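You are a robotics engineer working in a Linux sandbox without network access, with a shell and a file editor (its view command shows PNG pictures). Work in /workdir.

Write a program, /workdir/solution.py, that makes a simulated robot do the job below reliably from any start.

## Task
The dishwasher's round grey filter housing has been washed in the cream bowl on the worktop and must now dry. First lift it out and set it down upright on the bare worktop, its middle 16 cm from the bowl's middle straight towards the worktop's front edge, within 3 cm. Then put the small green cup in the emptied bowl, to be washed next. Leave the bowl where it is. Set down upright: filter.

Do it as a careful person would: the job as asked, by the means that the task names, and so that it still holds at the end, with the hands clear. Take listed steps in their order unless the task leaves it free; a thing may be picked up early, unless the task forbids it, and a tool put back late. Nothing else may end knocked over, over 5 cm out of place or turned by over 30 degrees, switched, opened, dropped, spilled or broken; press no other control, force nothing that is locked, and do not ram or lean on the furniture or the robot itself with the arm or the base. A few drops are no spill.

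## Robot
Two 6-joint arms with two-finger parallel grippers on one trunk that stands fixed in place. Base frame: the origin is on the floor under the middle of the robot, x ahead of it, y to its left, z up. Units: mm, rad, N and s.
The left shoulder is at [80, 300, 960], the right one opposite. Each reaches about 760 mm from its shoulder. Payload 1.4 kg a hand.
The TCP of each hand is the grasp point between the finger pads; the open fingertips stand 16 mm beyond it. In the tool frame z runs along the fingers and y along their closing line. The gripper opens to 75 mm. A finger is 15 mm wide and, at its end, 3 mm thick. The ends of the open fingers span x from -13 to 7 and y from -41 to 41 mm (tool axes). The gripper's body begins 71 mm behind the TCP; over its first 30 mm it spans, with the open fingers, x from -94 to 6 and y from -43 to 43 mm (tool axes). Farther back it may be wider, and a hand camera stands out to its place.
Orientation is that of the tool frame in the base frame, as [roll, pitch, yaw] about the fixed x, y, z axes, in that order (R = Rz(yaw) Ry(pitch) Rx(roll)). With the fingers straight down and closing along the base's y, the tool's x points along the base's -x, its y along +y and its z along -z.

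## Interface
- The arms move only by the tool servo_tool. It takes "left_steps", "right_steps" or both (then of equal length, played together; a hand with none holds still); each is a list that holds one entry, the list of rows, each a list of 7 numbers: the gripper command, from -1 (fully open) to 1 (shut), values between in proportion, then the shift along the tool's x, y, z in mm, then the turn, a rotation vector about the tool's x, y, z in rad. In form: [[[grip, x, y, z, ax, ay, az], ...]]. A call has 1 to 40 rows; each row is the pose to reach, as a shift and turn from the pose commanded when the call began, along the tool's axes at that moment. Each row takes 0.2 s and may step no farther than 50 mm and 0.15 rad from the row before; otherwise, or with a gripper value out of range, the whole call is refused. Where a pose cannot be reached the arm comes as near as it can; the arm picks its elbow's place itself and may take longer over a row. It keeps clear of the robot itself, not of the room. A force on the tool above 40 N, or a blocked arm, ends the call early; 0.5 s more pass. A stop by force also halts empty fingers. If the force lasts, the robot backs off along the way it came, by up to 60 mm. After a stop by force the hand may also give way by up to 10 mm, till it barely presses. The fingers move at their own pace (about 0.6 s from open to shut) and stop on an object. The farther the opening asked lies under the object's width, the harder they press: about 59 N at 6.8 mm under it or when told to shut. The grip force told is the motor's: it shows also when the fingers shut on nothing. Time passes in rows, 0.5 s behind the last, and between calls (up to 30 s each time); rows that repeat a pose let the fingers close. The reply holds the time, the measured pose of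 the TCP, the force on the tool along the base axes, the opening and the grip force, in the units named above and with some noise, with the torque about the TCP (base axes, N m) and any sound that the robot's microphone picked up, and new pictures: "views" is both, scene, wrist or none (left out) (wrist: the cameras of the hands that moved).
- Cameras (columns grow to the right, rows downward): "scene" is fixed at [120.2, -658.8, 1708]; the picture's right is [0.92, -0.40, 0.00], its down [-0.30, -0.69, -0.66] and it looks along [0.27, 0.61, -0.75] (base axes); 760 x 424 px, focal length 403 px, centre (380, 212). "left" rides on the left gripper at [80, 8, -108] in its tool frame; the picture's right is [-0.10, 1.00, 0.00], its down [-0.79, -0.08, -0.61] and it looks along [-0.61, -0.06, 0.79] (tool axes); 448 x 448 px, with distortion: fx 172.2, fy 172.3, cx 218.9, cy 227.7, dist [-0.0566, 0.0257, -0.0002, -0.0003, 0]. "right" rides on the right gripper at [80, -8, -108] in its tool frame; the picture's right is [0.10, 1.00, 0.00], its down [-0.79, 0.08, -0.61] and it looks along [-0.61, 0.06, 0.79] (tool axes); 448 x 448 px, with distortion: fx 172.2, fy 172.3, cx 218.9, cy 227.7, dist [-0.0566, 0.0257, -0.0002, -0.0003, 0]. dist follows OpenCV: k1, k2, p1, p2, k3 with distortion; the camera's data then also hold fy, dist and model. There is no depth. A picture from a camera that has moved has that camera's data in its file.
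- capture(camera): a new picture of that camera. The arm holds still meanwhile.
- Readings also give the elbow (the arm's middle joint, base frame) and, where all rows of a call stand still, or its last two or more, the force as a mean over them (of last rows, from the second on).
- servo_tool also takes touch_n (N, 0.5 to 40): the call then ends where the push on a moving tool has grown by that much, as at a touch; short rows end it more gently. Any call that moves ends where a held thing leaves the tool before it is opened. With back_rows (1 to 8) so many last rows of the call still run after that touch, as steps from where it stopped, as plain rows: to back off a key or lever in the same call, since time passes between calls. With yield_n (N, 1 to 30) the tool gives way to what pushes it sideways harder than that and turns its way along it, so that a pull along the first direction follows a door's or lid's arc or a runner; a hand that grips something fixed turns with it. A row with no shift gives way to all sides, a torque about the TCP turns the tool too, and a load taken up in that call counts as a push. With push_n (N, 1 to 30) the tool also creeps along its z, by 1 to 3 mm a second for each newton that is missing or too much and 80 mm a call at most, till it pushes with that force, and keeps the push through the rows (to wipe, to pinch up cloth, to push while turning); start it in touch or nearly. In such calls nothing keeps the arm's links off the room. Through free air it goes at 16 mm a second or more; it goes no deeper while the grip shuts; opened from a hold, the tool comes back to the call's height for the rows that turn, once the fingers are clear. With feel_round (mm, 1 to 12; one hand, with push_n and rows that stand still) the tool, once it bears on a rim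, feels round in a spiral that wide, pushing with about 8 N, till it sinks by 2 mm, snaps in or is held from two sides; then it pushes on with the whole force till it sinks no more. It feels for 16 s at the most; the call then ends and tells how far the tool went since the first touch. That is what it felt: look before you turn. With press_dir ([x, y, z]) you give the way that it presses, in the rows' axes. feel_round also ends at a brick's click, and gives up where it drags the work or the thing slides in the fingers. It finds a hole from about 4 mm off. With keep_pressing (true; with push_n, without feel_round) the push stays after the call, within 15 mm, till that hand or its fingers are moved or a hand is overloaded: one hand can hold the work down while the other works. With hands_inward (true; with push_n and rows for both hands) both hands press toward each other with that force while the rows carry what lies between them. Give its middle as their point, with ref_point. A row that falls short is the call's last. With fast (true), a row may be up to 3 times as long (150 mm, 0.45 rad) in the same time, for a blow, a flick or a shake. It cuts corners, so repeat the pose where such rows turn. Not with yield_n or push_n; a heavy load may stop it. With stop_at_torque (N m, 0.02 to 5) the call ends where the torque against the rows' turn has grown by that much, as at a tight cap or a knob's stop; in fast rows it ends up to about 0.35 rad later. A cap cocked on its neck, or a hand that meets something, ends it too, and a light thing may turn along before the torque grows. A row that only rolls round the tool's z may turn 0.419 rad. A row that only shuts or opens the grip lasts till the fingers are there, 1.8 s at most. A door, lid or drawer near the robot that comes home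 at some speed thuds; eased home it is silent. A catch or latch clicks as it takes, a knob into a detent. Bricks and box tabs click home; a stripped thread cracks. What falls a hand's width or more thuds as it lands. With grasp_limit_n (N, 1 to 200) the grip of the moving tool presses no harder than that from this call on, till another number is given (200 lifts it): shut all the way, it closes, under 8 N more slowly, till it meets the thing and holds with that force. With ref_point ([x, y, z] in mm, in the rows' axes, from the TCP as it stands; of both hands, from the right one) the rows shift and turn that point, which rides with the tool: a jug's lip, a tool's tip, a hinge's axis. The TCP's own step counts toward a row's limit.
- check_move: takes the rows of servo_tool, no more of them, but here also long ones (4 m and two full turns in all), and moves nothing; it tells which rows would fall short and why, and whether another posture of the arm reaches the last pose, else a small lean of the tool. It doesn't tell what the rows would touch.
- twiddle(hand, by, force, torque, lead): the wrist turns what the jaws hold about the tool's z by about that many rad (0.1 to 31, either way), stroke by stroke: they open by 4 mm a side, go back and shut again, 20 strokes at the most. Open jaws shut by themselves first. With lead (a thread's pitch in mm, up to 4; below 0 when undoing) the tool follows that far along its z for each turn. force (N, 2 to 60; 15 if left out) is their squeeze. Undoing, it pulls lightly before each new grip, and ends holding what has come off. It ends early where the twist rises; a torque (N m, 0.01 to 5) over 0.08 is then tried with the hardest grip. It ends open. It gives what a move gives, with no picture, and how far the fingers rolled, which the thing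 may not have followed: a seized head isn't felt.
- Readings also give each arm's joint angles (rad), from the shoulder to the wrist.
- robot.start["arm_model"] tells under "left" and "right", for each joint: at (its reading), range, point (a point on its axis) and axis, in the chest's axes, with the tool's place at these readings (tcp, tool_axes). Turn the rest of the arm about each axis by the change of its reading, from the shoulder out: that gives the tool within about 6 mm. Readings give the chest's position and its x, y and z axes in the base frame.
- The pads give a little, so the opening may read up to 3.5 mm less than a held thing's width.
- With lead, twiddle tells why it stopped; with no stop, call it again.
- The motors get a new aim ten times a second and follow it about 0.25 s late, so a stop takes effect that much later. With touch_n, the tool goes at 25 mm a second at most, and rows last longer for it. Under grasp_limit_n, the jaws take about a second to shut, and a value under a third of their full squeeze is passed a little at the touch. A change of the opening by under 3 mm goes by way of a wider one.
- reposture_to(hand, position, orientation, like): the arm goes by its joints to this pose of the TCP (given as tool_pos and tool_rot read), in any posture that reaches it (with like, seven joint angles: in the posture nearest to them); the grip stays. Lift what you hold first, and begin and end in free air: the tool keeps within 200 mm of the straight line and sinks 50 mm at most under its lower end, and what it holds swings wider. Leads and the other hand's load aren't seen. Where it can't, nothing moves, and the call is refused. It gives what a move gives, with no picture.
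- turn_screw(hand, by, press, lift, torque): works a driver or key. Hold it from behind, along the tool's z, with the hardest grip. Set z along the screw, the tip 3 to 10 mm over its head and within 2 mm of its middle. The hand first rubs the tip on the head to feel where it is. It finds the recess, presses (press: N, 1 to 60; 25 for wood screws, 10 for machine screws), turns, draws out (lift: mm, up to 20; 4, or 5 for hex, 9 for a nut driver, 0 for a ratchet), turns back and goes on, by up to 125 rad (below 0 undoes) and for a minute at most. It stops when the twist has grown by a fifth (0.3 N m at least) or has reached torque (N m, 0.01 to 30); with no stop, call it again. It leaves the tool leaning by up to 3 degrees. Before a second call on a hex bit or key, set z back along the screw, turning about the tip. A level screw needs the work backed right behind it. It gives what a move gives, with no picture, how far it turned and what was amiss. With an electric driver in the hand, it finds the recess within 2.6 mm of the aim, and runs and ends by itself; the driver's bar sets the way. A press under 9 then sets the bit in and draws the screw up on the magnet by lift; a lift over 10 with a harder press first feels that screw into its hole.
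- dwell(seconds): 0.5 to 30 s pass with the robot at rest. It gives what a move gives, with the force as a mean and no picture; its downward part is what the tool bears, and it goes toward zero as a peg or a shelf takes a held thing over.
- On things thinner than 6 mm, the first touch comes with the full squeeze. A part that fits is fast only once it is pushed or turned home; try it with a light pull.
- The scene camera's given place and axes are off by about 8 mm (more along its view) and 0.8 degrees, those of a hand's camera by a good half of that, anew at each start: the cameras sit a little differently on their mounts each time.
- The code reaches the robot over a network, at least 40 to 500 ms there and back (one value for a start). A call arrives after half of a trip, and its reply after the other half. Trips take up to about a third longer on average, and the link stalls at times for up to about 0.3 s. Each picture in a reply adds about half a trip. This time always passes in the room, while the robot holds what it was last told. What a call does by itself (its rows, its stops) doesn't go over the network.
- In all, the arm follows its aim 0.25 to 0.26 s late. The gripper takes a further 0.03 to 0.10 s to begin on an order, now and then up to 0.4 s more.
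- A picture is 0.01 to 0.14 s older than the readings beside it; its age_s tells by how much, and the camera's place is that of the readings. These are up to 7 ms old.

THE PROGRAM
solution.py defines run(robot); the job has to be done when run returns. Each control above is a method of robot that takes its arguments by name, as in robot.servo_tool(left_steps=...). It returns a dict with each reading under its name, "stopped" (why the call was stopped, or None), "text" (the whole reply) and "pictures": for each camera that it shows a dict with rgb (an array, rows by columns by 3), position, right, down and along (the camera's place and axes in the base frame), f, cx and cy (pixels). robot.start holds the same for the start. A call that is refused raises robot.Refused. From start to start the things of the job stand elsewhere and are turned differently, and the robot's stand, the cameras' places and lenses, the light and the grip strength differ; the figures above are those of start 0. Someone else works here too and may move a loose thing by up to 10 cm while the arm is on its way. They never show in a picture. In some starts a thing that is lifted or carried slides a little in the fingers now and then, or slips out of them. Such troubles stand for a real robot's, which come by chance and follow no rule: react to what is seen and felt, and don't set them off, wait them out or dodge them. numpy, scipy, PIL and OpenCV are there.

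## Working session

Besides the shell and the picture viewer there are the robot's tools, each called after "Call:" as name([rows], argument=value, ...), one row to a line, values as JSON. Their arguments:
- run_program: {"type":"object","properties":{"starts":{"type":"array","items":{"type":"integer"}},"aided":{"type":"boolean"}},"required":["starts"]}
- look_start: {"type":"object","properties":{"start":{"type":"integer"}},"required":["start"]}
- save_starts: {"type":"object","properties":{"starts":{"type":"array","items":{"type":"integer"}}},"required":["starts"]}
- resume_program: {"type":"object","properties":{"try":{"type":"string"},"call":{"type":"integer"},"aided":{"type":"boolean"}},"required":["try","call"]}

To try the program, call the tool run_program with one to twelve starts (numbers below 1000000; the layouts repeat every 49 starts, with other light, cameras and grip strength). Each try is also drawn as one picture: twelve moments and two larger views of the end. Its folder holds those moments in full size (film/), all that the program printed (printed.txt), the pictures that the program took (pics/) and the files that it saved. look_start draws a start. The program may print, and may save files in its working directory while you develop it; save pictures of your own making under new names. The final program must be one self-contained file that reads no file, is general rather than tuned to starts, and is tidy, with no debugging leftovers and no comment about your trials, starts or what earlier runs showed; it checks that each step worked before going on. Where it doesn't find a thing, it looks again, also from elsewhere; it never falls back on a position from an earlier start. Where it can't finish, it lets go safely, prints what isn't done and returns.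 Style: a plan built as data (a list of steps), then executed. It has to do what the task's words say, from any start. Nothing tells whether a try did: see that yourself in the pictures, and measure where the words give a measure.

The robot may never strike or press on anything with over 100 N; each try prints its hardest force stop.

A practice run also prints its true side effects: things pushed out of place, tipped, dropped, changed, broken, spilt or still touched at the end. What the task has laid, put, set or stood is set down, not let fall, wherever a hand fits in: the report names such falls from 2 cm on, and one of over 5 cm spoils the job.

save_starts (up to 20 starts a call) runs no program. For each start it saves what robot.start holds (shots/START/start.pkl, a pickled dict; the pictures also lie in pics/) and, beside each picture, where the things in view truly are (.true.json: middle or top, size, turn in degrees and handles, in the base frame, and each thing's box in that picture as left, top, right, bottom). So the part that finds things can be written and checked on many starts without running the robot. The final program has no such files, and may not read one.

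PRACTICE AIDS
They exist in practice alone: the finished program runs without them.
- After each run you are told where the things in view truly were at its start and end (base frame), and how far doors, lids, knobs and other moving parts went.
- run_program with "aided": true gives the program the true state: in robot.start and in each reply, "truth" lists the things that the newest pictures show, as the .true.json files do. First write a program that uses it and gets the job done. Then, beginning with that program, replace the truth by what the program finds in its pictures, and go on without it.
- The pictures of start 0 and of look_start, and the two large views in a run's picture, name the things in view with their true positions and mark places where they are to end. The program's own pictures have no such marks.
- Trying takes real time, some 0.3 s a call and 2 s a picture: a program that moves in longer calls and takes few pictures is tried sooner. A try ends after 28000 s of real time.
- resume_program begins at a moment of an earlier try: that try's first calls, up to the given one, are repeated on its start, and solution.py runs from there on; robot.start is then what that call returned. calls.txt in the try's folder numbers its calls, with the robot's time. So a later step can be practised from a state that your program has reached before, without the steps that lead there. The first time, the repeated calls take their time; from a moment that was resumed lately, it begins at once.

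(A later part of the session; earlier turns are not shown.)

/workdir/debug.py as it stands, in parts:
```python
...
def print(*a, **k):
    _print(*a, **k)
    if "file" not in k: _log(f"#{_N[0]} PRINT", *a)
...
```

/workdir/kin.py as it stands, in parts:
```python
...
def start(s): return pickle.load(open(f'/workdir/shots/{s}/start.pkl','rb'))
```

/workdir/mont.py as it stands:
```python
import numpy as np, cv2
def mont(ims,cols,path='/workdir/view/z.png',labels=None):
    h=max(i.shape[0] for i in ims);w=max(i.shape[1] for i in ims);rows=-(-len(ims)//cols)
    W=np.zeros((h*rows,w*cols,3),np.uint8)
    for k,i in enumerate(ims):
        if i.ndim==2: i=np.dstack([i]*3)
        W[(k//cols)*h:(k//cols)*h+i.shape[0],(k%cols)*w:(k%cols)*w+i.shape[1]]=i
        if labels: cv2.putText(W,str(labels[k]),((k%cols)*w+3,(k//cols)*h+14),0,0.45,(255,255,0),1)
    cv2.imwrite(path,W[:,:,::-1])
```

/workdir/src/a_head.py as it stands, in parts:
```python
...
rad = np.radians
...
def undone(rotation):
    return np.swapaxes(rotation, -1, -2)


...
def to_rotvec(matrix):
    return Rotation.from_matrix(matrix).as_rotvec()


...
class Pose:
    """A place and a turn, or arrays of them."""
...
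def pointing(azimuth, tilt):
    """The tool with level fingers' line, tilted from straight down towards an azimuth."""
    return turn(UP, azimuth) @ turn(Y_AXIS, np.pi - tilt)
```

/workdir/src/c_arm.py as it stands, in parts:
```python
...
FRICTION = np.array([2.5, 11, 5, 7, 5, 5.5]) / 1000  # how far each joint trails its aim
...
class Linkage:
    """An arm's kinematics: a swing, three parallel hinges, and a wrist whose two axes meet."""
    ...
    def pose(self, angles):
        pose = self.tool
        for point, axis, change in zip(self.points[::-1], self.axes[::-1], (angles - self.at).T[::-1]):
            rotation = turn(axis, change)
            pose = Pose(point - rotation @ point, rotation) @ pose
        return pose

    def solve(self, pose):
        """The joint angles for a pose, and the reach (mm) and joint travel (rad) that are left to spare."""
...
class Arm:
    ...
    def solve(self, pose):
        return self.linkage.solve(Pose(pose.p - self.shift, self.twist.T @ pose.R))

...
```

```bash
cd /workdir; cat src/e_job.py debug.py dev.py
```

```text
# ---------------------------------------------------------------- keeping track of things

SEATS = {FILTER: FILTER_SEAT, CUP: CUP_SEAT}
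WORK_AREA, WORK_RADIUS = standing(550, 30), 420.0
REST_SWING = rad(40)


class Room:
    """The arms, and where the things were last seen."""

    def __init__(self, robot):
        self.robot = robot
        self.arms = [Arm(robot, side) for side in ("left", "right")]
        self.poses = {}
        self.overview = None

    def others(self, *shapes):
        return [(shape, pose) for shape, pose in self.poses.items() if shape not in shapes]

    def in_bowl(self, shape):
        return shape is not BOWL and flat_distance(self.poses[shape].p, self.poses[BOWL].p) < 55

    def rest(self, arm, swing=REST_SWING):
        pose = arm.rest_pose(swing)
        goal = arm.linkage.solve(pose)[0]
        if self.poses and np.abs(goal - arm.angles).max() > 0.05:
            travel(arm, goal, HAND_POINTS, self.others(), 35, 40)
        arm.reposture(pose)

    def views(self):
        """Pictures of the worktop from ever other places, each with how far off its camera may be."""
        for swing in (REST_SWING, 0, -REST_SWING / 2):
            for arm in self.arms:
                self.rest(arm, swing)
            self.overview = View(self.robot.capture(camera="scene")["pictures"]["scene"])
            yield self.overview, (40, 5, rad(1))
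            for arm in self.arms if swing <= 0 else []:
                yield arm.view(), (60, 20, rad(4))

    def find(self, view, shape, found, slack):
        """Look for a thing in the bowl, near where it was, and then all over the worktop."""
        guesses = [(WORK_AREA, WORK_RADIUS)]
        if shape in self.poses:
            guesses.insert(0, (standing(*self.poses[shape].p[:2], yaw=self.poses[shape].yaw), 130))
        if shape in SEATS:
            guesses.insert(0, (found[BOWL].shifted(UP * SEATS[shape]), 20))
        models = [shape]
        if shape is BOWL:
            models.insert(bool(self.poses) and not self.in_bowl(FILTER), BOWL.holding(FILTER, standing(0, 0, FILTER_SEAT)))
        for (guess, radius), model in itertools.product(guesses, models):
            fit, pose = search(view, model, guess, list(found.items()), radius, slack)
            if fit > FAIR_MATCH:
                return pose

    def survey(self):
        """Draw the hands back and find all the things anew."""
        found = {}
        for view, slack in self.views():
            for shape in (BOWL, FILTER, CUP):
                if shape not in found and (shape is BOWL or BOWL in found):
                    pose = self.find(view, shape, found, slack)
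                    if pose is not None:
                        found[shape] = pose
            if len(found) == 3:
                break
        else:
            raise Setback("not found: " + ", ".join(s.name for s in (BOWL, FILTER, CUP) if s not in found))
        self.poses = {shape: standing(*pose.p[:2], yaw=pose.yaw) for shape, pose in found.items()}
        for shape in filter(self.in_bowl, SEATS):
            self.poses[shape] = self.poses[shape].shifted(UP * SEATS[shape])
        for arm in self.arms:
            self.rest(arm)

    def sight(self, arm, shape, view, hidden, doubt):
        """Find a thing in a hand's picture. What differs from where it was is the arm's error, unless it has moved.

        hidden are the things that aren't where they were last seen. Returns whether the thing has moved.
        """
        base = BOWL if self.in_bowl(shape) else shape
        group = [base] + [s for s in SEATS if base is BOWL and s not in hidden and self.in_bowl(s)]
        model, known = base, self.poses[base]
        for member in group[1:]:
            model = model.holding(member, known.inverse() @ self.poses[member])
        others = arm.parts + list(hidden.items()) + self.others(*group, *hidden)
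        slack = (doubt, 0.7 * doubt, rad(1.5 + doubt / 12))
        for radius in (doubt, 130):
            fit, seen = search(view, model, known, others, radius, slack)
            if fit > FAIR_MATCH:
                break
        else:
            raise Setback(f"the {shape.name} isn't in the {arm.side} hand's picture")
        righting = least_turn(seen.R[:, 2], known.R[:, 2])
        offset = seen.apply(base.middle) - known.apply(base.middle)
        moved = length(offset[:2]) > doubt
        pose = Pose(known.p + moved * offset * (1, 1, 0), righting @ seen.R)
        for member in group:
            self.poses[member] = pose @ known.inverse() @ self.poses[member]
        correction = pose @ seen.inverse()
        arm.mend(correction)
        view.camera = correction @ view.camera
        if shape is not base:
            others, pose = arm.parts + self.others(shape), self.poses[shape]
            pose = align(view, shape, pose, others, pose, (8, 3, rad(2)), (6, 4, 3, 3, 3))
            self.poses[shape] = spin_to_handle(view, shape, pose, others)
        return moved

    def bare_spots(self, shape):
        """Spots between a thing and the bowl, off the worktop's edge, with nothing but wood near them."""
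        here, bowl = self.poses[shape].p, self.poses[BOWL].p
        front = min(here[0], bowl[0] - FILTER_DISTANCE) + 25
        low, high = sorted((here[1], bowl[1]))
        spots = np.c_[tuple(combinations(np.arange(front, front + 200, 40), np.arange(low - 40, high + 60, 40), [WORKTOP_Z]))]
        around = np.concatenate([radius * turn(UP, AZIMUTHS)[..., 0] for radius in (12, 24, 36, 48)])
        for spot in spots:
            taken = any(flat_distance(spot, pose.p) < other.radius + 85 for other, pose in self.others(shape))
            if not taken and self.overview.shows(spot):
                seen = sample(self.overview.colour[..., :4], self.overview.project(spot + around)[0][None])
                if seen[..., [WOOD, CREAM]].sum(-1).mean() > 0.93:
                    yield spot


# ---------------------------------------------------------------- carrying one thing

class Carry:
    """Taking a thing to a spot given from the bowl, or to a halt on the way there. Each step checks itself."""

    def __init__(self, room, shape, offset):
        self.room, self.shape, self.offset = room, shape, offset
        self.handling = HANDLING[shape]
        self.move = self.grasp = None

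    @property
    def arm(self):
        return self.move.arm

    @property
    def obstacles(self):
        return self.room.others(self.shape)

    @property
    def wanted_tool(self):
        return self.room.poses[self.shape] @ self.move.grasp

    @property
    def laden_points(self):
        return np.r_[HAND_POINTS, self.grasp.inverse().apply(self.shape.corners[::5])]

    def choose(self, arms=None):
        room, shape = self.room, self.shape
        targets = [(room.poses[BOWL].p + self.offset, 0)]
        move = best_move(arms or room.arms, shape, room.poses[shape], targets, self.obstacles)
        if move is None or move.cost > 1.1:
            targets += halt_targets(room.arms, shape, targets[0][0], room.bare_spots(shape), self.obstacles)
            move = best_move(arms or room.arms, shape, room.poses[shape], targets, self.obstacles)
        if move is None:
            raise Setback(f"no hand can take the {shape.name} to its place")
        self.move = move

    def look_from_above(self):
        """Hover high over the thing, look, and choose anew, till the hand hovers over the grasp that it will take."""
        self.arm.open_to(FULL_OPENING)
        for _ in range(4):
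            arm, aimed, things = self.arm, self.wanted_tool, self.room.others()
            goal = arm.angles_for(aimed.backed(APPROACH))
            goal = goal - headroom(arm, goal[None], HAND_POINTS, things, 50)
            travel(arm, goal, HAND_POINTS, things, 35, 40)
            arm.follow([goal])
            self.room.sight(arm, self.shape, arm.view(), {}, 45)
            self.choose([arm])
            change = aimed.inverse() @ self.wanted_tool
            if length(change.p) < 20 and length(to_rotvec(change.R)) < rad(23):
                return
        raise Setback(f"the {self.shape.name} isn't found twice in one place")

    def close_in(self):
        """Near the thing along the fingers, looking again at each stop."""
        arm = self.arm
        arm.open_to(self.handling.opening)
        for distance, rise in ((APPROACH + 10, 15), (APPROACH - 5, 0)):
            for _ in range(3):
                arm.reach(self.wanted_tool.backed(distance).shifted(UP * rise), 2 + rise / 4)
                before = self.wanted_tool.inverse() @ arm.tool
                if self.room.sight(arm, self.shape, arm.view(), {}, 20):
                    raise Setback(f"the {self.shape.name} has been moved")
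                if length((self.wanted_tool.inverse() @ arm.tool).p - before.p) < 4 + rise:
                    break
        for distance in (APPROACH / 2, 0):
            arm.reach(self.wanted_tool.backed(distance), 2.5, 6)

    def grip(self):
        self.grasp = self.room.poses[self.shape].inverse() @ self.arm.tool
        self.arm.open_to(0)
        self.check_hold()

    def check_hold(self):
        if not -5.5 < self.arm.opening - self.handling.width < 6:
            raise Setback(f"the {self.shape.name} isn't in the fingers: they are {self.arm.opening:.0f} mm apart")

    def check_grasp(self):
        """See how the thing lies in the hand. Returns the picture."""
        arm, view = self.arm, self.arm.view()
        self.check_hold()
        held, others = arm.tool @ self.grasp.inverse(), arm.parts + self.obstacles
        seen = align(view, self.shape, held, others, held, (8, 8, rad(6)), (8, 6, 4, 3, 3, 3))
        self.grasp = seen.inverse() @ arm.tool
        return view

    def bring(self):
        """Lift the thing clear and take it to above its place."""
        arm = self.arm
        goal = arm.angles_for(best_place(arm, self.shape, self.grasp, self.move.place, self.obstacles) @ self.grasp)
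        travel(arm, goal, self.laden_points, self.obstacles, 25, 20)
        view = self.check_grasp()
        if flat_distance(self.move.place.p, self.room.poses[BOWL].p) < 1:
            self.room.sight(arm, BOWL, view, {self.shape: arm.tool @ self.grasp.inverse()}, 45)
            self.move = replace(self.move, place=replace(self.move.place, p=self.room.poses[BOWL].p + self.offset))

    def set_down(self):
        arm = self.arm
        place = best_place(arm, self.shape, self.grasp, self.move.place, self.obstacles)
        tool = place @ self.grasp
        travel(arm, arm.angles_for(tool), self.laden_points, self.obstacles, 15, 15)
        arm.reach(tool.shifted(UP * 35), 4)
        if not arm.lower(tool.shifted(UP * 18), 55):
            raise Setback(f"the {self.shape.name} finds nothing to stand on")
        self.check_hold()

    def let_go(self):
        arm = self.arm
        if self.grasp is not None:
            held = arm.tool @ self.grasp.inverse()
            self.room.poses[self.shape] = standing(*held.p[:2], yaw=held.yaw)
        self.grasp = None
        arm.open_to(self.handling.opening)
        arm.follow([arm.solve(arm.tool.backed(distance))[0] for distance in (APPROACH / 2, APPROACH)], 8)

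    def give_up(self):
        """Leave the hand empty and free, setting down what it still holds."""
        if self.move is None:
            return
        if self.arm.grip > 0.9 and self.arm.opening > 2 and self.grasp is not None:
            held = self.arm.tool @ self.grasp.inverse()
            self.arm.lower(self.arm.tool.shifted(-UP * 8), held.p[2] - WORKTOP_Z + 30)
        self.let_go()


# ---------------------------------------------------------------- the plan

FILTER_DISTANCE = 160.0
ROUNDS = 9


@dataclass(frozen=True)
class Goal:
    """A thing is to stand at an offset from the bowl, within a tolerance; steps are how it gets there."""
    words: str
    shape: Shape
    offset: np.ndarray
    tolerance: float
    steps: list

    def is_met(self, poses):
        return flat_distance(poses[self.shape].p, poses[BOWL].p + self.offset) < self.tolerance


CARRY_STEPS = [Carry.choose, Carry.look_from_above, Carry.close_in, Carry.grip, Carry.bring, Carry.set_down,
               Carry.let_go]
PLAN = [
    Goal("stand the filter on the worktop in front of the bowl", FILTER, -FILTER_DISTANCE * X_AXIS, 18, CARRY_STEPS),
    Goal("put the cup in the bowl", CUP, CUP_SEAT * UP, 40, CARRY_STEPS),
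]


def run(robot):
    room, pending = Room(robot), PLAN
    for round_number in range(ROUNDS + 1):
        carry = None
        try:
            room.survey()
            pending = [goal for goal in PLAN if not goal.is_met(room.poses)]
            if not pending or round_number == ROUNDS:
                break
            carry = Carry(room, pending[0].shape, pending[0].offset)
            for step in pending[0].steps:
                step(carry)
        except (Setback, robot.Refused) as setback:
            print(f"Setback: {setback}")
            if carry is None:
                break
            with contextlib.suppress(Setback, robot.Refused):
                carry.give_up()
    print("\n".join(f"Not done: {goal.words}" for goal in pending) or "Done.")


# ======================================================================== development logging
import pickle as _pk, time as _tm, traceback as _tb
np.set_printoptions(precision=1, suppress=True, linewidth=220)
_L = open("trace.txt", "w"); _N = [0]; _IMS = []; _REC = []; _T = {}
def _log(*a):
    print(*a, file=_L); _L.flush()
def _lean(R): return np.degrees(to_rotvec(least_turn(UP, R[:, 2])))[:2]
def _ps(p): return f"{p.p} lean{_lean(p.R)} yaw{np.degrees(p.yaw):.0f}"
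def _overlay(view, things, label, size=300):
    d = Drawing(view, things[:1], margin=14); c = (d.low + d.high) // 2; h = int(max(d.high - d.low)) // 2 + 1; k = size / (2 * h)
    im = cv2.warpAffine((255 * (view.rgb / 255) ** 0.75).astype(np.uint8), np.array([[k, 0, -(c[0] - h) * k], [0, k, -(c[1] - h) * k]]), (size, size), flags=cv2.INTER_CUBIC)
    for i, t in enumerate(things):
        if t[0].name == "palm": continue
        for x, y in np.round((Drawing(view, [t] + things[:i] + things[i + 1:], scale=3).edges(2)[0] - (c - h)) * k).astype(int):
            if 0 <= x < size and 0 <= y < size: im[y, x] = {"bowl": (255, 0, 0), "filter": (255, 255, 0), "cup": (255, 0, 255)}.get(t[0].name, (0, 255, 255))
    cv2.putText(im, f"{_N[0]} {label}", (3, 14), 0, 0.45, (255, 255, 0), 1); _IMS.append(im)
class _Proxy:
    def __init__(s, r): s.r = r; s.start = r.start; s.Refused = r.Refused
    def __getattr__(s, n):
        f = getattr(s.r, n)
        def g(**k):
            o = f(**k); _N[0] += 1; _T["last"] = o
            if o.get("stopped") or "out of reach" in o["text"] or "sound" in o["text"] or "heard" in o["text"]:
                _log(f"  #{_N[0]} !!", o.get("stopped"), [l for l in o["text"].split("\n") if not l.startswith(("left_", "right_", "chest", "left j", "right j"))])
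            if "truth" in o and o.get("pictures"):
                _log(f"  #{_N[0]} truth", [(t["name"].split()[-1], t["centre"], t.get("yaw"), t.get("tilt")) for t in o["truth"] if t["name"].split()[-1] in ("filter", "bowl", "cup")])
            return o
        return g
def _wrap(owner, name, after):
    f = owner[name] if isinstance(owner, dict) else getattr(owner, name)
    def g(*a, **k):
        r = f(*a, **k); after(r, *a, **k); return r
    g.__name__ = name
    owner.__setitem__(name, g) if isinstance(owner, dict) else setattr(owner, name, g)
    return g
def _after_search(r, view, shape, guess, others, radius, slack):
    _log(f"  #{_N[0]} search {shape.name} r{radius:.0f} fit {r[0]:.2f} d{r[1].apply(shape.middle) - guess.apply(shape.middle)} {_ps(r[1])}")
_wrap(globals(), "search", _after_search)
def _after_play(r, a, aims, pace):
    cmd = a.linkage.pose(a.aim)
    _log(f"  #{_N[0]} {a.side[0]} t{_T['last']['clock']} at {a.tool.p} cmd-read {cmd.p - a.reading.p} sag {1000 * (a.aim - a.angles - FRICTION * a.way)} w{a.opening} F{_T['last'][a.side + '_force']}")
_wrap(Arm, "play", _after_play)
_wrap(Arm, "reach", lambda r, a, pose, *x: _log(f"     reach err {a.tool.p - pose.p} {np.degrees(to_rotvec(a.tool.R @ pose.R.T))}"))
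_wrap(Arm, "view", lambda r, a: a.opening > 72 and _log(f"  #{_N[0]} mount {a.camera_offsets[-1][0]:.2f} {a.camera_offsets[-1][1]}"))
def _after_sight(r, room, arm, shape, view, hidden, doubt):
    _log(f"  #{_N[0]} sight {shape.name} moved {r} shift {arm.shift} twist {np.degrees(to_rotvec(arm.twist))} {_ps(room.poses[shape])}")
    _overlay(view, [(shape, room.poses[shape])] + arm.parts + room.others(shape, *hidden) + list(hidden.items()), "sight")
_wrap(Room, "sight", _after_sight)
def _after_survey(r, room):
    _log(f"#{_N[0]} SURVEY", {s.name: _ps(p) for s, p in room.poses.items()})
    _overlay(room.overview, room.others(), "survey")
_wrap(Room, "survey", _after_survey)
def _after_choose(r, c, arms=None):
    t = c.wanted_tool; p = c.move.place @ c.move.grasp
    f = lambda t: f"az{np.degrees(np.arctan2(t.R[1, 2], t.R[0, 2])):.0f} t{np.degrees(np.arccos(-t.R[2, 2])):.0f} r{c.arm.solve(t)[1]:.0f}"
    _log(f"  choose {c.shape.name} {c.arm.side} cost {c.move.cost:.2f} {f(t)} -> {f(p)} place {_ps(c.move.place)}")
_wrap(Carry, "choose", _after_choose)
def _after_grasp(view, c):
    g = c.grasp.inverse(); h = c.arm.tool @ g
    _log(f"  #{_N[0]} in hand {g.apply(c.shape.middle)} planned {c.move.grasp.inverse().apply(c.shape.middle)} turn {np.degrees(to_rotvec(g.R @ c.move.grasp.R))} {_ps(h)}")
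    _overlay(view, [(c.shape, h)] + c.arm.parts, "held")
_wrap(Carry, "check_grasp", _after_grasp)
def _step(f):
    def g(c):
        _log(f"#{_N[0]} STEP {f.__name__} cpu {_tm.process_time():.0f}"); return getattr(Carry, f.__name__)(c)
    return g
CARRY_STEPS[:] = [_step(f) for f in CARRY_STEPS]
_print = print
def print(*a, **k):
    _print(*a, **k)
    if "file" not in k: _log(f"#{_N[0]} PRINT", *a)
_run = run
def run(robot):
    try:
        _run(_Proxy(robot))
    except Exception:
        _log(_tb.format_exc()); _print(_tb.format_exc()[-900:])
    finally:
        n = len(_IMS); W = np.zeros((-(-n // 6) * 300 or 1, 1800, 3), np.uint8)
        for i, im in enumerate(_IMS): W[i // 6 * 300:i // 6 * 300 + 300, i % 6 * 300:i % 6 * 300 + 300] = im
        cv2.imwrite("fits.jpg", W[:, :, ::-1])
import pickle, json, glob, time, os
for f in sorted(glob.glob('/workdir/src/*.py')): exec(compile(open(f).read(),f,'exec'))
from mont import mont
from kin import truth, start
np.set_printoptions(precision=1,suppress=True,linewidth=200)
deg=np.degrees
def overlay(view,things,size=260,pad=12,zoomto=0):
    d=Drawing(view,[things[zoomto]],margin=pad); c=(d.low+d.high)//2; h=int(max(d.high-d.low))//2+1
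    k=size/(2*h)
    M=np.array([[k,0,-(c[0]-h)*k],[0,k,-(c[1]-h)*k]])
    im=cv2.warpAffine((255*(view.rgb/255)**0.75).astype(np.uint8),M,(size,size),flags=cv2.INTER_CUBIC)
    for i,t in enumerate(things):
        d=Drawing(view,[t]+things[:i]+things[i+1:],scale=3)
        at=d.edges(1)[0]
        for x,y in np.round((at-(c-h))*k).astype(int):
            if 0<=x<size and 0<=y<size: im[y,x]=[(255,0,0),(255,255,0),(255,0,255)][{'bowl':0,'filter':1}.get(t[0].name,2)]
    return im
def true_poses(T):
    out={}
    for n,sh in (('used cereal bowl',BOWL),('dishwasher filter',FILTER),('used espresso cup',CUP)):
        if n in T:
            t=T[n]; out[sh.name]=standing(*t['centre'][:2],t['centre'][2]-sh.height/2,rad(t['yaw']))
    return out
```

```bash
cd /workdir; tail -40 solution.py; cat > hy.py <<'EOF'
import pickle, numpy as np
np.set_printoptions(precision=1,suppress=True,linewidth=200)
for s in (22,5,13):
    L=pickle.load(open(f'runs/012_start{s}/log.pkl','rb'))
    print('start',s,len(L))
    last=None
    for side,c,d,aim,ang in L:
        key=(side,tuple(np.round(np.ravel(c),1)))
        if key!=last: print(key); last=key
        if s==22: print(d, np.array(aim), np.array(ang), np.array(aim)-np.array(ang))
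EOF
python hy.py | cut -c1-170 | head -80
```

```text
def run(robot):
    room, pending = Room(robot), PLAN
    for round_number in range(ROUNDS + 1):
        carry = None
        try:
            room.survey()
            pending = [goal for goal in PLAN if not goal.is_met(room.poses)]
            if not pending or round_number == ROUNDS:
                break
            carry = Carry(room, pending[0].shape, pending[0].offset)
            for step in pending[0].steps:
                step(carry)
        except (Setback, robot.Refused) as setback:
            print(f"Setback: {setback}")
            if carry is None:
                break
            with contextlib.suppress(Setback, robot.Refused):
                carry.give_up()
    print("\n".join(f"Not done: {goal.words}" for goal in pending) or "Done.")


def run(robot):
    import pickle
    log=[]
    for side in ('left','right'):
        a=Arm(robot,side); a.reposture(a.rest_pose(0))
        s=1 if side=='left' else -1
        for centre in ((560,s*200,1130),(430,s*200,1100)) if side=='left' else ((500,s*200,1100),):
            q0=a.linkage.solve(Pose(np.array(centre,float),pointing(-s*0.2,rad(50))))[0]
            sg=np.array([1,1,1,-1,1,1])
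            a.play([q0-0.05*sg,q0,q0],20)
            seq=[0,0,-4,-8,-12,-16,-20,-24,-28,-32,-40,-40,-32,-24,-16,-8,0,0,-30,-30,-10,-10,-20,10,-60,-60,0,0]
            for d in seq:
                a.play([q0+d/1000*sg]*2,20)
                o=robot.dwell(seconds=0.5) if False else None
                log.append((side,centre,d,a.aim-q0,a.angles-q0))
        a.play([a.linkage.solve(a.rest_pose(0))[0]],30)
    pickle.dump(log,open('log.pkl','wb'))
start 22 84
('left', (np.int64(560), np.int64(200), np.int64(1130)))
0 [0. 0. 0. 0. 0. 0.] [-0. -0. -0.  0. -0. -0.] [ 0.  0.  0. -0.  0.  0.]
0 [0. 0. 0. 0. 0. 0.] [-0. -0. -0.  0. -0. -0.] [ 0.  0.  0. -0.  0.  0.]
-4 [-0. -0. -0.  0. -0. -0.] [-0. -0. -0.  0. -0. -0.] [ 0.  0. -0. -0.  0.  0.]
-8 [-0. -0. -0.  0. -0. -0.] [-0. -0. -0.  0. -0. -0.] [ 0.  0.  0. -0.  0. -0.]
-12 [-0. -0. -0.  0. -0. -0.] [-0. -0. -0.  0. -0. -0.] [-0. -0.  0. -0. -0. -0.]
-16 [-0. -0. -0.  0. -0. -0.] [-0. -0. -0.  0. -0. -0.] [-0. -0.  0. -0. -0. -0.]
-20 [-0. -0. -0.  0. -0. -0.] [-0. -0. -0.  0. -0. -0.] [-0. -0. -0.  0. -0. -0.]
-24 [-0. -0. -0.  0. -0. -0.] [-0. -0. -0.  0. -0. -0.] [-0. -0.  0. -0. -0. -0.]
-28 [-0. -0. -0.  0. -0. -0.] [-0. -0. -0.  0. -0. -0.] [-0. -0. -0. -0. -0. -0.]
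-32 [-0. -0. -0.  0. -0. -0.] [-0. -0. -0.  0. -0. -0.] [-0. -0. -0.  0. -0. -0.]
-40 [-0. -0. -0.  0. -0. -0.] [-0. -0. -0.  0. -0. -0.] [-0. -0.  0. -0. -0. -0.]
-40 [-0. -0. -0.  0. -0. -0.] [-0. -0. -0.  0. -0. -0.] [-0. -0.  0. -0. -0. -0.]
-32 [-0. -0. -0.  0. -0. -0.] [-0. -0. -0.  0. -0. -0.] [ 0. -0. -0.  0.  0.  0.]
-24 [-0. -0. -0.  0. -0. -0.] [-0. -0. -0.  0. -0. -0.] [ 0.  0.  0. -0. -0.  0.]
-16 [-0. -0. -0.  0. -0. -0.] [-0. -0. -0.  0. -0. -0.] [ 0.  0. -0. -0.  0.  0.]
-8 [-0. -0. -0.  0. -0. -0.] [-0. -0. -0.  0. -0. -0.] [ 0.  0. -0. -0.  0.  0.]
0 [0. 0. 0. 0. 0. 0.] [-0. -0.  0. -0. -0. -0.] [ 0.  0. -0.  0.  0.  0.]
0 [0. 0. 0. 0. 0. 0.] [-0. -0.  0. -0. -0. -0.] [ 0.  0. -0.  0.  0.  0.]
-30 [-0. -0. -0.  0. -0. -0.] [-0. -0. -0.  0. -0. -0.] [-0. -0.  0. -0. -0. -0.]
-30 [-0. -0. -0.  0. -0. -0.] [-0. -0. -0.  0. -0. -0.] [-0. -0.  0. -0. -0. -0.]
-10 [-0. -0. -0.  0. -0. -0.] [-0. -0. -0.  0. -0. -0.] [ 0.  0.  0. -0.  0.  0.]
-10 [-0. -0. -0.  0. -0. -0.] [-0. -0. -0.  0. -0. -0.] [ 0.  0.  0. -0.  0.  0.]
-20 [-0. -0. -0.  0. -0. -0.] [-0. -0. -0.  0. -0. -0.] [-0. -0.  0. -0. -0. -0.]
10 [ 0.  0.  0. -0.  0.  0.] [ 0.  0. -0.  0.  0.  0.] [ 0.  0.  0. -0.  0.  0.]
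-60 [-0.1 -0.1 -0.1  0.1 -0.1 -0.1] [-0.1 -0.  -0.1  0.1 -0.1 -0.1] [-0. -0. -0.  0. -0. -0.]
-60 [-0.1 -0.1 -0.1  0.1 -0.1 -0.1] [-0.1 -0.  -0.1  0.1 -0.1 -0.1] [-0. -0. -0.  0. -0. -0.]
0 [0. 0. 0. 0. 0. 0.] [-0. -0. -0.  0. -0. -0.] [ 0.  0.  0. -0.  0.  0.]
0 [0. 0. 0. 0. 0. 0.] [-0. -0. -0.  0. -0. -0.] [ 0.  0.  0. -0.  0.  0.]
('left', (np.int64(430), np.int64(200), np.int64(1100)))
0 [0. 0. 0. 0. 0. 0.] [-0. -0. -0.  0. -0. -0.] [ 0.  0.  0. -0.  0.  0.]
0 [0. 0. 0. 0. 0. 0.] [-0. -0. -0.  0. -0. -0.] [ 0.  0.  0. -0.  0.  0.]
-4 [-0. -0. -0.  0. -0. -0.] [-0. -0. -0.  0. -0. -0.] [ 0.  0.  0. -0. -0.  0.]
-8 [-0. -0. -0.  0. -0. -0.] [-0. -0. -0.  0. -0. -0.] [-0. -0.  0. -0. -0. -0.]
-12 [-0. -0. -0.  0. -0. -0.] [-0. -0. -0.  0. -0. -0.] [-0. -0. -0.  0. -0.  0.]
-16 [-0. -0. -0.  0. -0. -0.] [-0. -0. -0.  0. -0. -0.] [-0. -0. -0.  0. -0. -0.]
-20 [-0. -0. -0.  0. -0. -0.] [-0. -0. -0.  0. -0. -0.] [-0. -0. -0.  0. -0. -0.]
-24 [-0. -0. -0.  0. -0. -0.] [-0. -0. -0.  0. -0. -0.] [-0. -0. -0.  0. -0. -0.]
-28 [-0. -0. -0.  0. -0. -0.] [-0. -0. -0.  0. -0. -0.] [ 0. -0. -0.  0.  0. -0.]
-32 [-0. -0. -0.  0. -0. -0.] [-0. -0. -0.  0. -0. -0.] [-0. -0. -0.  0. -0. -0.]
-40 [-0. -0. -0.  0. -0. -0.] [-0. -0. -0.  0. -0. -0.] [-0. -0. -0.  0. -0. -0.]
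-40 [-0. -0. -0.  0. -0. -0.] [-0. -0. -0.  0. -0. -0.] [-0. -0. -0.  0. -0. -0.]
-32 [-0. -0. -0.  0. -0. -0.] [-0. -0. -0.  0. -0. -0.] [-0.  0.  0. -0. -0.  0.]
-24 [-0. -0. -0.  0. -0. -0.] [-0. -0. -0.  0. -0. -0.] [ 0.  0.  0. -0.  0.  0.]
-16 [-0. -0. -0.  0. -0. -0.] [-0. -0. -0.  0. -0. -0.] [ 0.  0.  0. -0.  0.  0.]
-8 [-0. -0. -0.  0. -0. -0.] [-0. -0. -0.  0. -0. -0.] [ 0.  0. -0.  0.  0.  0.]
0 [0. 0. 0. 0. 0. 0.] [-0. -0.  0.  0. -0. -0.] [ 0.  0. -0. -0.  0.  0.]
0 [0. 0. 0. 0. 0. 0.] [-0. -0.  0.  0. -0. -0.] [ 0.  0. -0. -0.  0.  0.]
-30 [-0. -0. -0.  0. -0. -0.] [-0. -0. -0.  0. -0. -0.] [-0. -0. -0. -0. -0. -0.]
-30 [-0. -0. -0.  0. -0. -0.] [-0. -0. -0.  0. -0. -0.] [-0. -0. -0. -0. -0. -0.]
-10 [-0. -0. -0.  0. -0. -0.] [-0. -0. -0.  0. -0. -0.] [-0.  0.  0. -0. -0. -0.]
-10 [-0. -0. -0.  0. -0. -0.] [-0. -0. -0.  0. -0. -0.] [-0.  0.  0. -0. -0. -0.]
-20 [-0. -0. -0.  0. -0. -0.] [-0. -0. -0.  0. -0. -0.] [-0. -0. -0.  0. -0. -0.]
10 [ 0.  0.  0. -0.  0.  0.] [0. 0. 0. 0. 0. 0.] [ 0.  0.  0. -0.  0.  0.]
-60 [-0.1 -0.1 -0.1  0.1 -0.1 -0.1] [-0.1 -0.1 -0.   0.  -0.  -0.1] [-0. -0. -0.  0. -0. -0.]
-60 [-0.1 -0.1 -0.1  0.1 -0.1 -0.1] [-0.1 -0.1 -0.   0.  -0.  -0.1] [-0. -0. -0.  0. -0. -0.]
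0 [0. 0. 0. 0. 0. 0.] [-0. -0. -0.  0. -0. -0.] [ 0.  0.  0. -0.  0.  0.]
0 [0. 0. 0. 0. 0. 0.] [-0. -0. -0.  0. -0. -0.] [ 0.  0.  0. -0.  0.  0.]
('right', (np.int64(500), np.int64(-200), np.int64(1100)))
0 [0. 0. 0. 0. 0. 0.] [-0. -0. -0.  0. -0. -0.] [ 0.  0.  0. -0.  0.  0.]
0 [0. 0. 0. 0. 0. 0.] [-0. -0. -0.  0. -0. -0.] [ 0.  0.  0. -0.  0.  0.]
-4 [-0. -0. -0.  0. -0. -0.] [-0. -0. -0.  0. -0. -0.] [ 0.  0.  0. -0.  0.  0.]
-8 [-0. -0. -0.  0. -0. -0.] [-0. -0. -0.  0. -0. -0.] [-0. -0. -0. -0. -0. -0.]
-12 [-0. -0. -0.  0. -0. -0.] [-0. -0. -0.  0. -0. -0.] [-0. -0. -0.  0. -0. -0.]
-16 [-0. -0. -0.  0. -0. -0.] [-0. -0. -0.  0. -0. -0.] [-0. -0. -0.  0. -0. -0.]
-20 [-0. -0. -0.  0. -0. -0.] [-0. -0. -0.  0. -0. -0.] [-0. -0. -0.  0. -0. -0.]
-24 [-0. -0. -0.  0. -0. -0.] [-0. -0. -0.  0. -0. -0.] [-0. -0. -0.  0. -0. -0.]
-28 [-0. -0. -0.  0. -0. -0.] [-0. -0. -0.  0. -0. -0.] [-0. -0. -0.  0. -0. -0.]
-32 [-0. -0. -0.  0. -0. -0.] [-0. -0. -0.  0. -0. -0.] [-0. -0.  0. -0. -0. -0.]
-40 [-0. -0. -0.  0. -0. -0.] [-0. -0. -0.  0. -0. -0.] [-0. -0. -0.  0. -0. -0.]
-40 [-0. -0. -0.  0. -0. -0.] [-0. -0. -0.  0. -0. -0.] [-0. -0. -0.  0. -0. -0.]
-32 [-0. -0. -0.  0. -0. -0.] [-0. -0. -0.  0. -0. -0.] [ 0. -0. -0.  0.  0.  0.]
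-24 [-0. -0. -0.  0. -0. -0.] [-0. -0. -0.  0. -0. -0.] [ 0.  0.  0. -0.  0.  0.]
-16 [-0. -0. -0.  0. -0. -0.] [-0. -0. -0.  0. -0. -0.] [ 0.  0.  0. -0.  0.  0.]
-8 [-0. -0. -0.  0. -0. -0.] [-0. -0. -0.  0. -0. -0.] [ 0.  0. -0.  0.  0.  0.]
0 [0. 0. 0. 0. 0. 0.] [-0. -0.  0.  0. -0. -0.] [ 0.  0. -0. -0.  0.  0.]
0 [0. 0. 0. 0. 0. 0.] [-0. -0. -0.  0. -0. -0.] [ 0.  0.  0. -0.  0.  0.]
-30 [-0. -0. -0.  0. -0. -0.] [-0. -0. -0.  0. -0. -0.] [-0. -0. -0.  0. -0. -0.]
-30 [-0. -0. -0.  0. -0. -0.] [-0. -0. -0.  0. -0. -0.] [-0. -0. -0.  0. -0. -0.]
```

```bash
cd /workdir; cat > hy.py <<'EOF'
import pickle, numpy as np
import matplotlib; matplotlib.use('Agg')
import matplotlib.pyplot as plt
fig,ax=plt.subplots(3,6,figsize=(18,9))
for r,s in enumerate((22,5,13)):
    L=pickle.load(open(f'runs/012_start{s}/log.pkl','rb'))
    for b in range(3):
        A=np.array([l[3] for l in L[b*28:b*28+28]])*1000; Q=np.array([l[4] for l in L[b*28:b*28+28]])*1000
        for j in range(6):
            ax[r,j].plot(A[:,j],(Q-A)[:,j],'.-',lw=0.6); ax[r,j].grid(True)
plt.tight_layout(); plt.savefig('view/z.png',dpi=85)
EOF
python hy.py 2>&1 | tail -2; cat > hy2.py <<'EOF'
import pickle, numpy as np
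np.set_printoptions(precision=1,suppress=True,linewidth=200)
L=pickle.load(open(f'runs/012_start22/log.pkl','rb'))
for side,c,d,aim,ang in L[:28]:
    print(d, 1000*np.array(ang), 1000*(np.array(aim)-np.array(ang)))
EOF
python hy2.py
```

```text
    ^^^^^^^^^^^^^^^^^
ModuleNotFoundError: No module named 'matplotlib'
0 [ -3.8 -13.2  -2.7   3.6  -8.5  -4. ] [ 3.8 13.2  2.7 -3.6  8.5  4. ]
0 [ -4.  -13.4  -2.    3.  -10.3  -5.4] [ 4.  13.4  2.  -3.  10.3  5.4]
-4 [ -6.6 -11.6  -2.9   4.2 -10.7  -5.8] [ 2.6  7.6 -1.1 -0.2  6.7  1.8]
-8 [ -8.4  -9.6 -14.8  12.2 -10.6  -5.7] [ 0.4  1.6  6.8 -4.2  2.6 -2.3]
-12 [ -9.2  -8.6 -19.3  14.6  -9.7  -4.9] [-2.8 -3.4  7.3 -2.6 -2.3 -7.1]
-16 [-12.5 -10.8 -16.4  16.9 -11.4  -6.4] [-3.5 -5.2  0.4 -0.9 -4.6 -9.6]
-20 [-17.2  -9.7 -19.4  18.9 -17.7 -13.2] [ -2.8 -10.3  -0.6   1.1  -2.3  -6.8]
-24 [-20.8 -10.7 -33.8  30.4 -21.3 -16. ] [ -3.2 -13.3   9.8  -6.4  -2.7  -8. ]
-28 [-23.3 -18.5 -25.6  29.  -24.4 -25.1] [-4.7 -9.5 -2.4 -1.  -3.6 -2.9]
-32 [-27.2 -21.7 -26.7  31.4 -27.5 -27.5] [ -4.8 -10.3  -5.3   0.6  -4.5  -4.5]
-40 [-36.6 -25.1 -46.8  43.1 -36.3 -35.4] [ -3.4 -14.9   6.8  -3.1  -3.7  -4.6]
-40 [-36.3 -25.9 -45.   42.2 -36.1 -35.2] [ -3.7 -14.1   5.   -2.2  -3.9  -4.8]
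-32 [-33.4 -26.4 -27.5  30.1 -34.4 -34.3] [ 1.4 -5.6 -4.5  1.9  2.4  2.3]
-24 [-24.2 -27.5 -24.3  27.8 -23.4 -25.4] [ 0.2  3.5  0.3 -3.8 -0.6  1.4]
-16 [-19.1 -25.2 -15.9  19.  -22.9 -23.5] [ 3.1  9.2 -0.1 -3.   6.9  7.5]
-8 [-12.2 -14.5  -7.    9.3 -13.7 -12.5] [ 4.2  6.5 -1.  -1.3  5.7  4.5]
0 [ -3.4 -15.4   7.4  -4.3  -4.7  -2.5] [ 3.4 15.4 -7.4  4.3  4.7  2.5]
0 [ -3.4 -15.7   8.3  -4.9  -4.7  -2.5] [ 3.4 15.7 -8.3  4.9  4.7  2.5]
-30 [-28.8 -18.1 -31.5  30.6 -27.8 -28.5] [ -1.2 -11.9   1.5  -0.6  -2.2  -1.5]
-30 [-28.8 -17.8 -32.4  31.3 -27.8 -28.5] [ -1.2 -12.2   2.4  -1.3  -2.2  -1.5]
-10 [-14.1 -15.6 -15.   16.3 -11.3 -13.7] [ 4.1  5.6  5.  -6.3  1.3  3.7]
-10 [-14.4 -15.8 -14.2  15.8 -13.  -15.1] [ 4.4  5.8  4.2 -5.8  3.   5.1]
-20 [-18.4 -14.4 -26.6  25.8 -17.5 -19.5] [-1.6 -5.6  6.6 -5.8 -2.5 -0.5]
10 [ 5.8  4.  -1.9  1.5  4.3  9.2] [  4.2   6.   11.9 -11.5   5.7   0.8]
-60 [-55.9 -48.4 -55.9  52.9 -53.4 -58.6] [ -4.1 -11.6  -4.1   7.1  -6.6  -1.4]
-60 [-56.2 -48.1 -56.8  53.5 -53.6 -58.7] [ -3.8 -11.9  -3.2   6.5  -6.4  -1.3]
0 [ -5.   -3.9 -11.1   9.8  -9.4  -4.8] [ 5.   3.9 11.1 -9.8  9.4  4.8]
0 [ -5.   -3.9 -11.1   9.8  -9.4  -4.8] [ 5.   3.9 11.1 -9.8  9.4  4.8]
```

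```bash
cd /workdir; cat > hy.py <<'EOF'
import pickle, numpy as np, cv2
W=np.full((900,1800,3),255,np.uint8)
for r,s in enumerate((22,5,13)):
    L=pickle.load(open(f'runs/012_start{s}/log.pkl','rb'))
    for j in range(6):
        x0,y0=j*300,r*300
        for g in (-20,-10,0,10,20): cv2.line(W,(x0+5,y0+150-g*6),(x0+295,y0+150-g*6),(200,200,200) if g else (0,0,0))
        for b in range(3):
            A=np.array([l[3] for l in L[b*28:b*28+28]])*1000; Q=np.array([l[4] for l in L[b*28:b*28+28]])*1000
            e=(A-Q)[:,j]*(1,1,1,-1,1,1)[j]
            pts=np.c_[x0+10+np.arange(28)*10, y0+150-e*6].astype(np.int32)
            cv2.polylines(W,[pts],False,[(255,0,0),(0,160,0),(0,0,255)][b],1,cv2.LINE_AA)
        d=np.array([l[2] for l in L[:28]])
        cv2.polylines(W,[np.c_[x0+10+np.arange(28)*10, y0+20-d*0.6].astype(np.int32)],False,(120,120,120),1)
cv2.imwrite('view/z.png',W)
EOF
python hy.py
```

```text
(no output)
```

View /workdir/view/z.png

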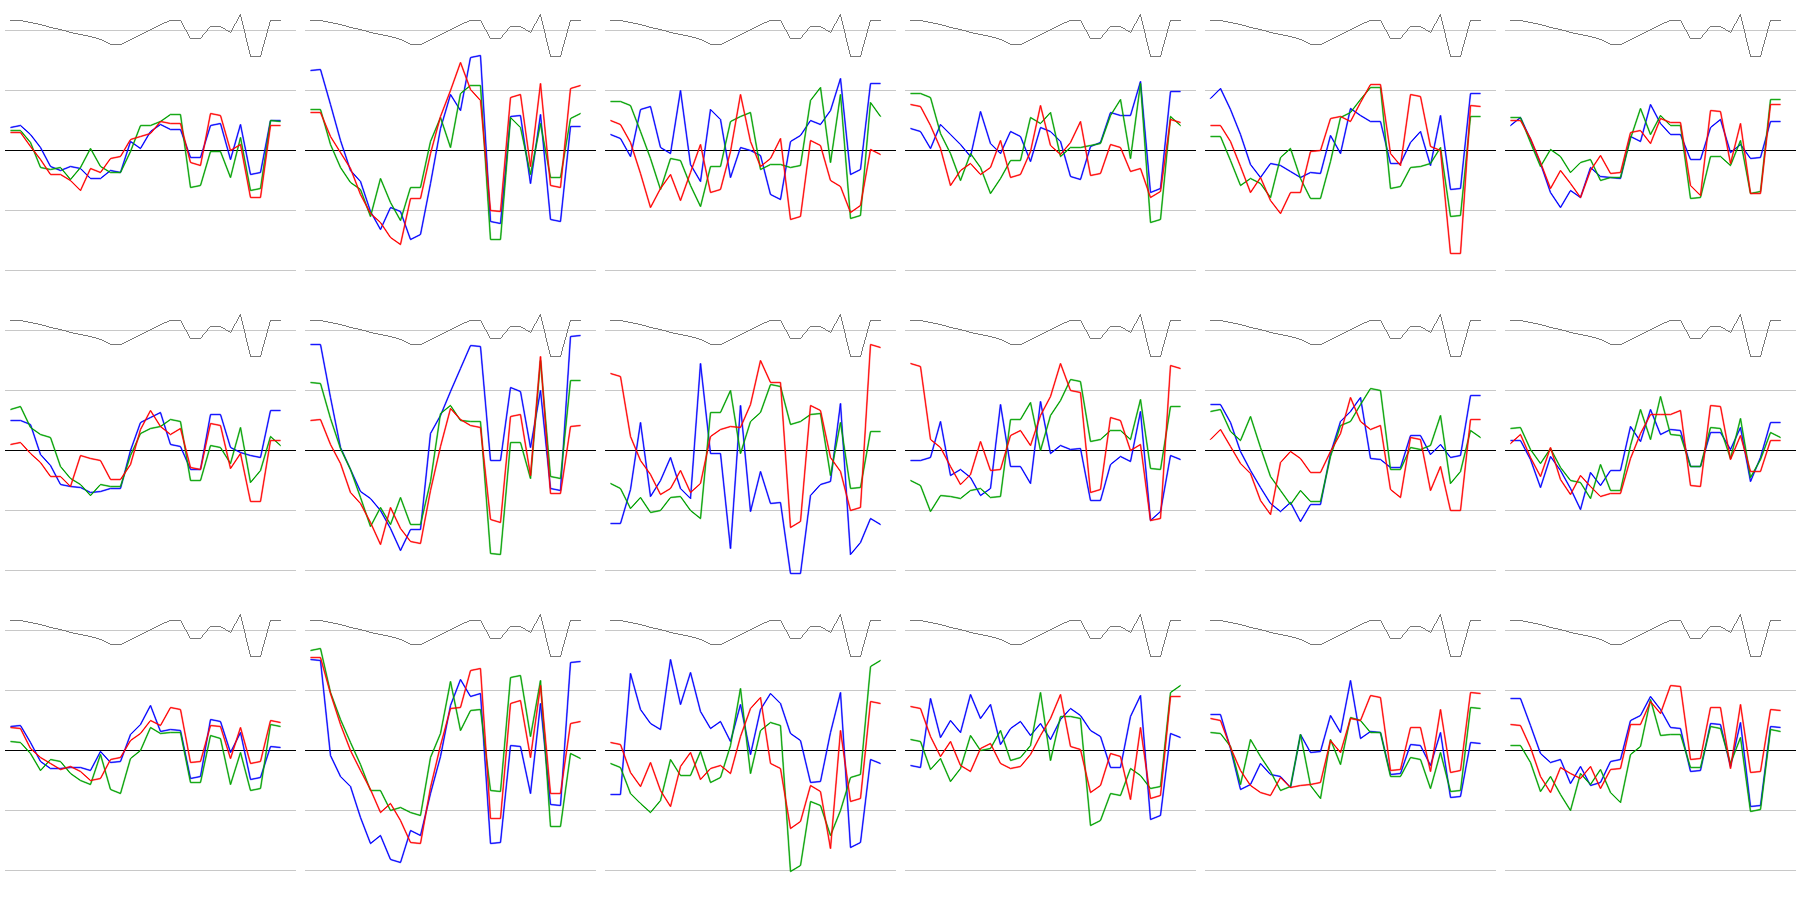

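```bash
cd /workdir; cat > hy3.py <<'EOF'
from dev import *
from scipy.optimize import minimize
S=start(22)
data=[]
for s in (22,5,13):
    S=start(s); chest=Pose(np.array(S["chest position"]), np.array(S["chest axes"]).T)
    L=pickle.load(open(f'runs/012_start{s}/log.pkl','rb'))
    for b in range(3):
        side,centre=L[b*28][:2]; lk=Linkage(S['arm_model'][side],chest); sg=1 if side=='left' else -1
        q0=lk.solve(Pose(np.array(centre,float),pointing(-sg*0.2,rad(50))))[0]
        A=np.array([l[3] for l in L[b*28:b*28+28]]); Q=np.array([l[4] for l in L[b*28:b*28+28]])
        data.append((lk,q0,A,Q))
def model(A,F):
    q=A[0]-F*np.array([1,1,1,-1,1,1]); out=[]
    for a in A:
        q=np.clip(q,a-F,a+F); out.append(q)
    return np.array(out)
def res(F):
    R=[]
    for lk,q0,A,Q in data:
        a=lk.pose(q0+Q); b=lk.pose(q0+model(A,F))
        R.append(np.c_[a.p-b.p,1000*to_rotvec(a.R@undone(b.R))])
    return np.array(R)
def cost(F):
    R=res(np.abs(F)/1000); R=R-R.mean(1,keepdims=True); return (R[...,:3]**2).mean()+(R[...,3:]**2).mean()/16
o=minimize(cost,FRICTION*1000,method='Nelder-Mead',options=dict(maxfev=900))
print(o.x,o.fun,cost(FRICTION*1000))
R=res(np.abs(o.x)/1000); print('mean',R.mean(1)); R0=R-R.mean(1,keepdims=True)
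print('sd',R0.std((0,1)))
mv=np.abs(np.diff(data[0][2][:,0]))>1e-5
print('diff sd moving',np.diff(R0,axis=1)[:,mv].std((0,1)),'still',np.diff(R0,axis=1)[:,~mv].std((0,1)))
print('lag1',(R0[:,1:][:,mv]*R0[:,:-1][:,mv]).mean((0,1))/R0.var((0,1))*10)
print('sd by step',np.linalg.norm(np.diff(R0,axis=1)[...,:3],axis=-1).mean(0))
EOF
python hy3.py
```

```text
[ 3.2 10.9  2.7  2.9  4.   4.2] 1.4219950454753731 1.7182344816415767
mean [[-0.   0.  -0.3 -0.6  1.8 -0.5]
 [ 0.1  0.  -0.5  1.3  2.   0.6]
 [-0.2 -0.  -1.3 -0.6  3.   0.2]
 [-0.4  0.2 -1.1  0.4  2.3  0.7]
 [ 0.1 -0.2 -0.9  0.4  2.8 -0.7]
 [ 0.2  0.2 -1.1 -1.2  4.1 -0.5]
 [ 0.3  0.2 -1.   1.3  3.1 -0.1]
 [-0.4 -0.3 -1.3 -0.1  2.8  0.5]
 [-0.2 -0.5 -1.3 -1.6  3.1  0.2]]
sd [0.7 0.6 1.5 2.2 3.4 2.4]
diff sd moving [0.7 0.7 1.8 2.5 4.3 3.3] still [0.1 0.1 0.1 0.4 0.4 0.7]
lag1 [ 2.8  3.9  2.6  4.1  1.5 -0.4]
sd by step [0.1 1.2 1.  1.3 0.9 1.5 1.6 1.8 2.  2.3 0.1 2.  2.1 2.4 1.9 1.4 0.1 1.9 0.2 2.7 0.1 2.  2.4 1.9 0.2 1.7 0.2]
```

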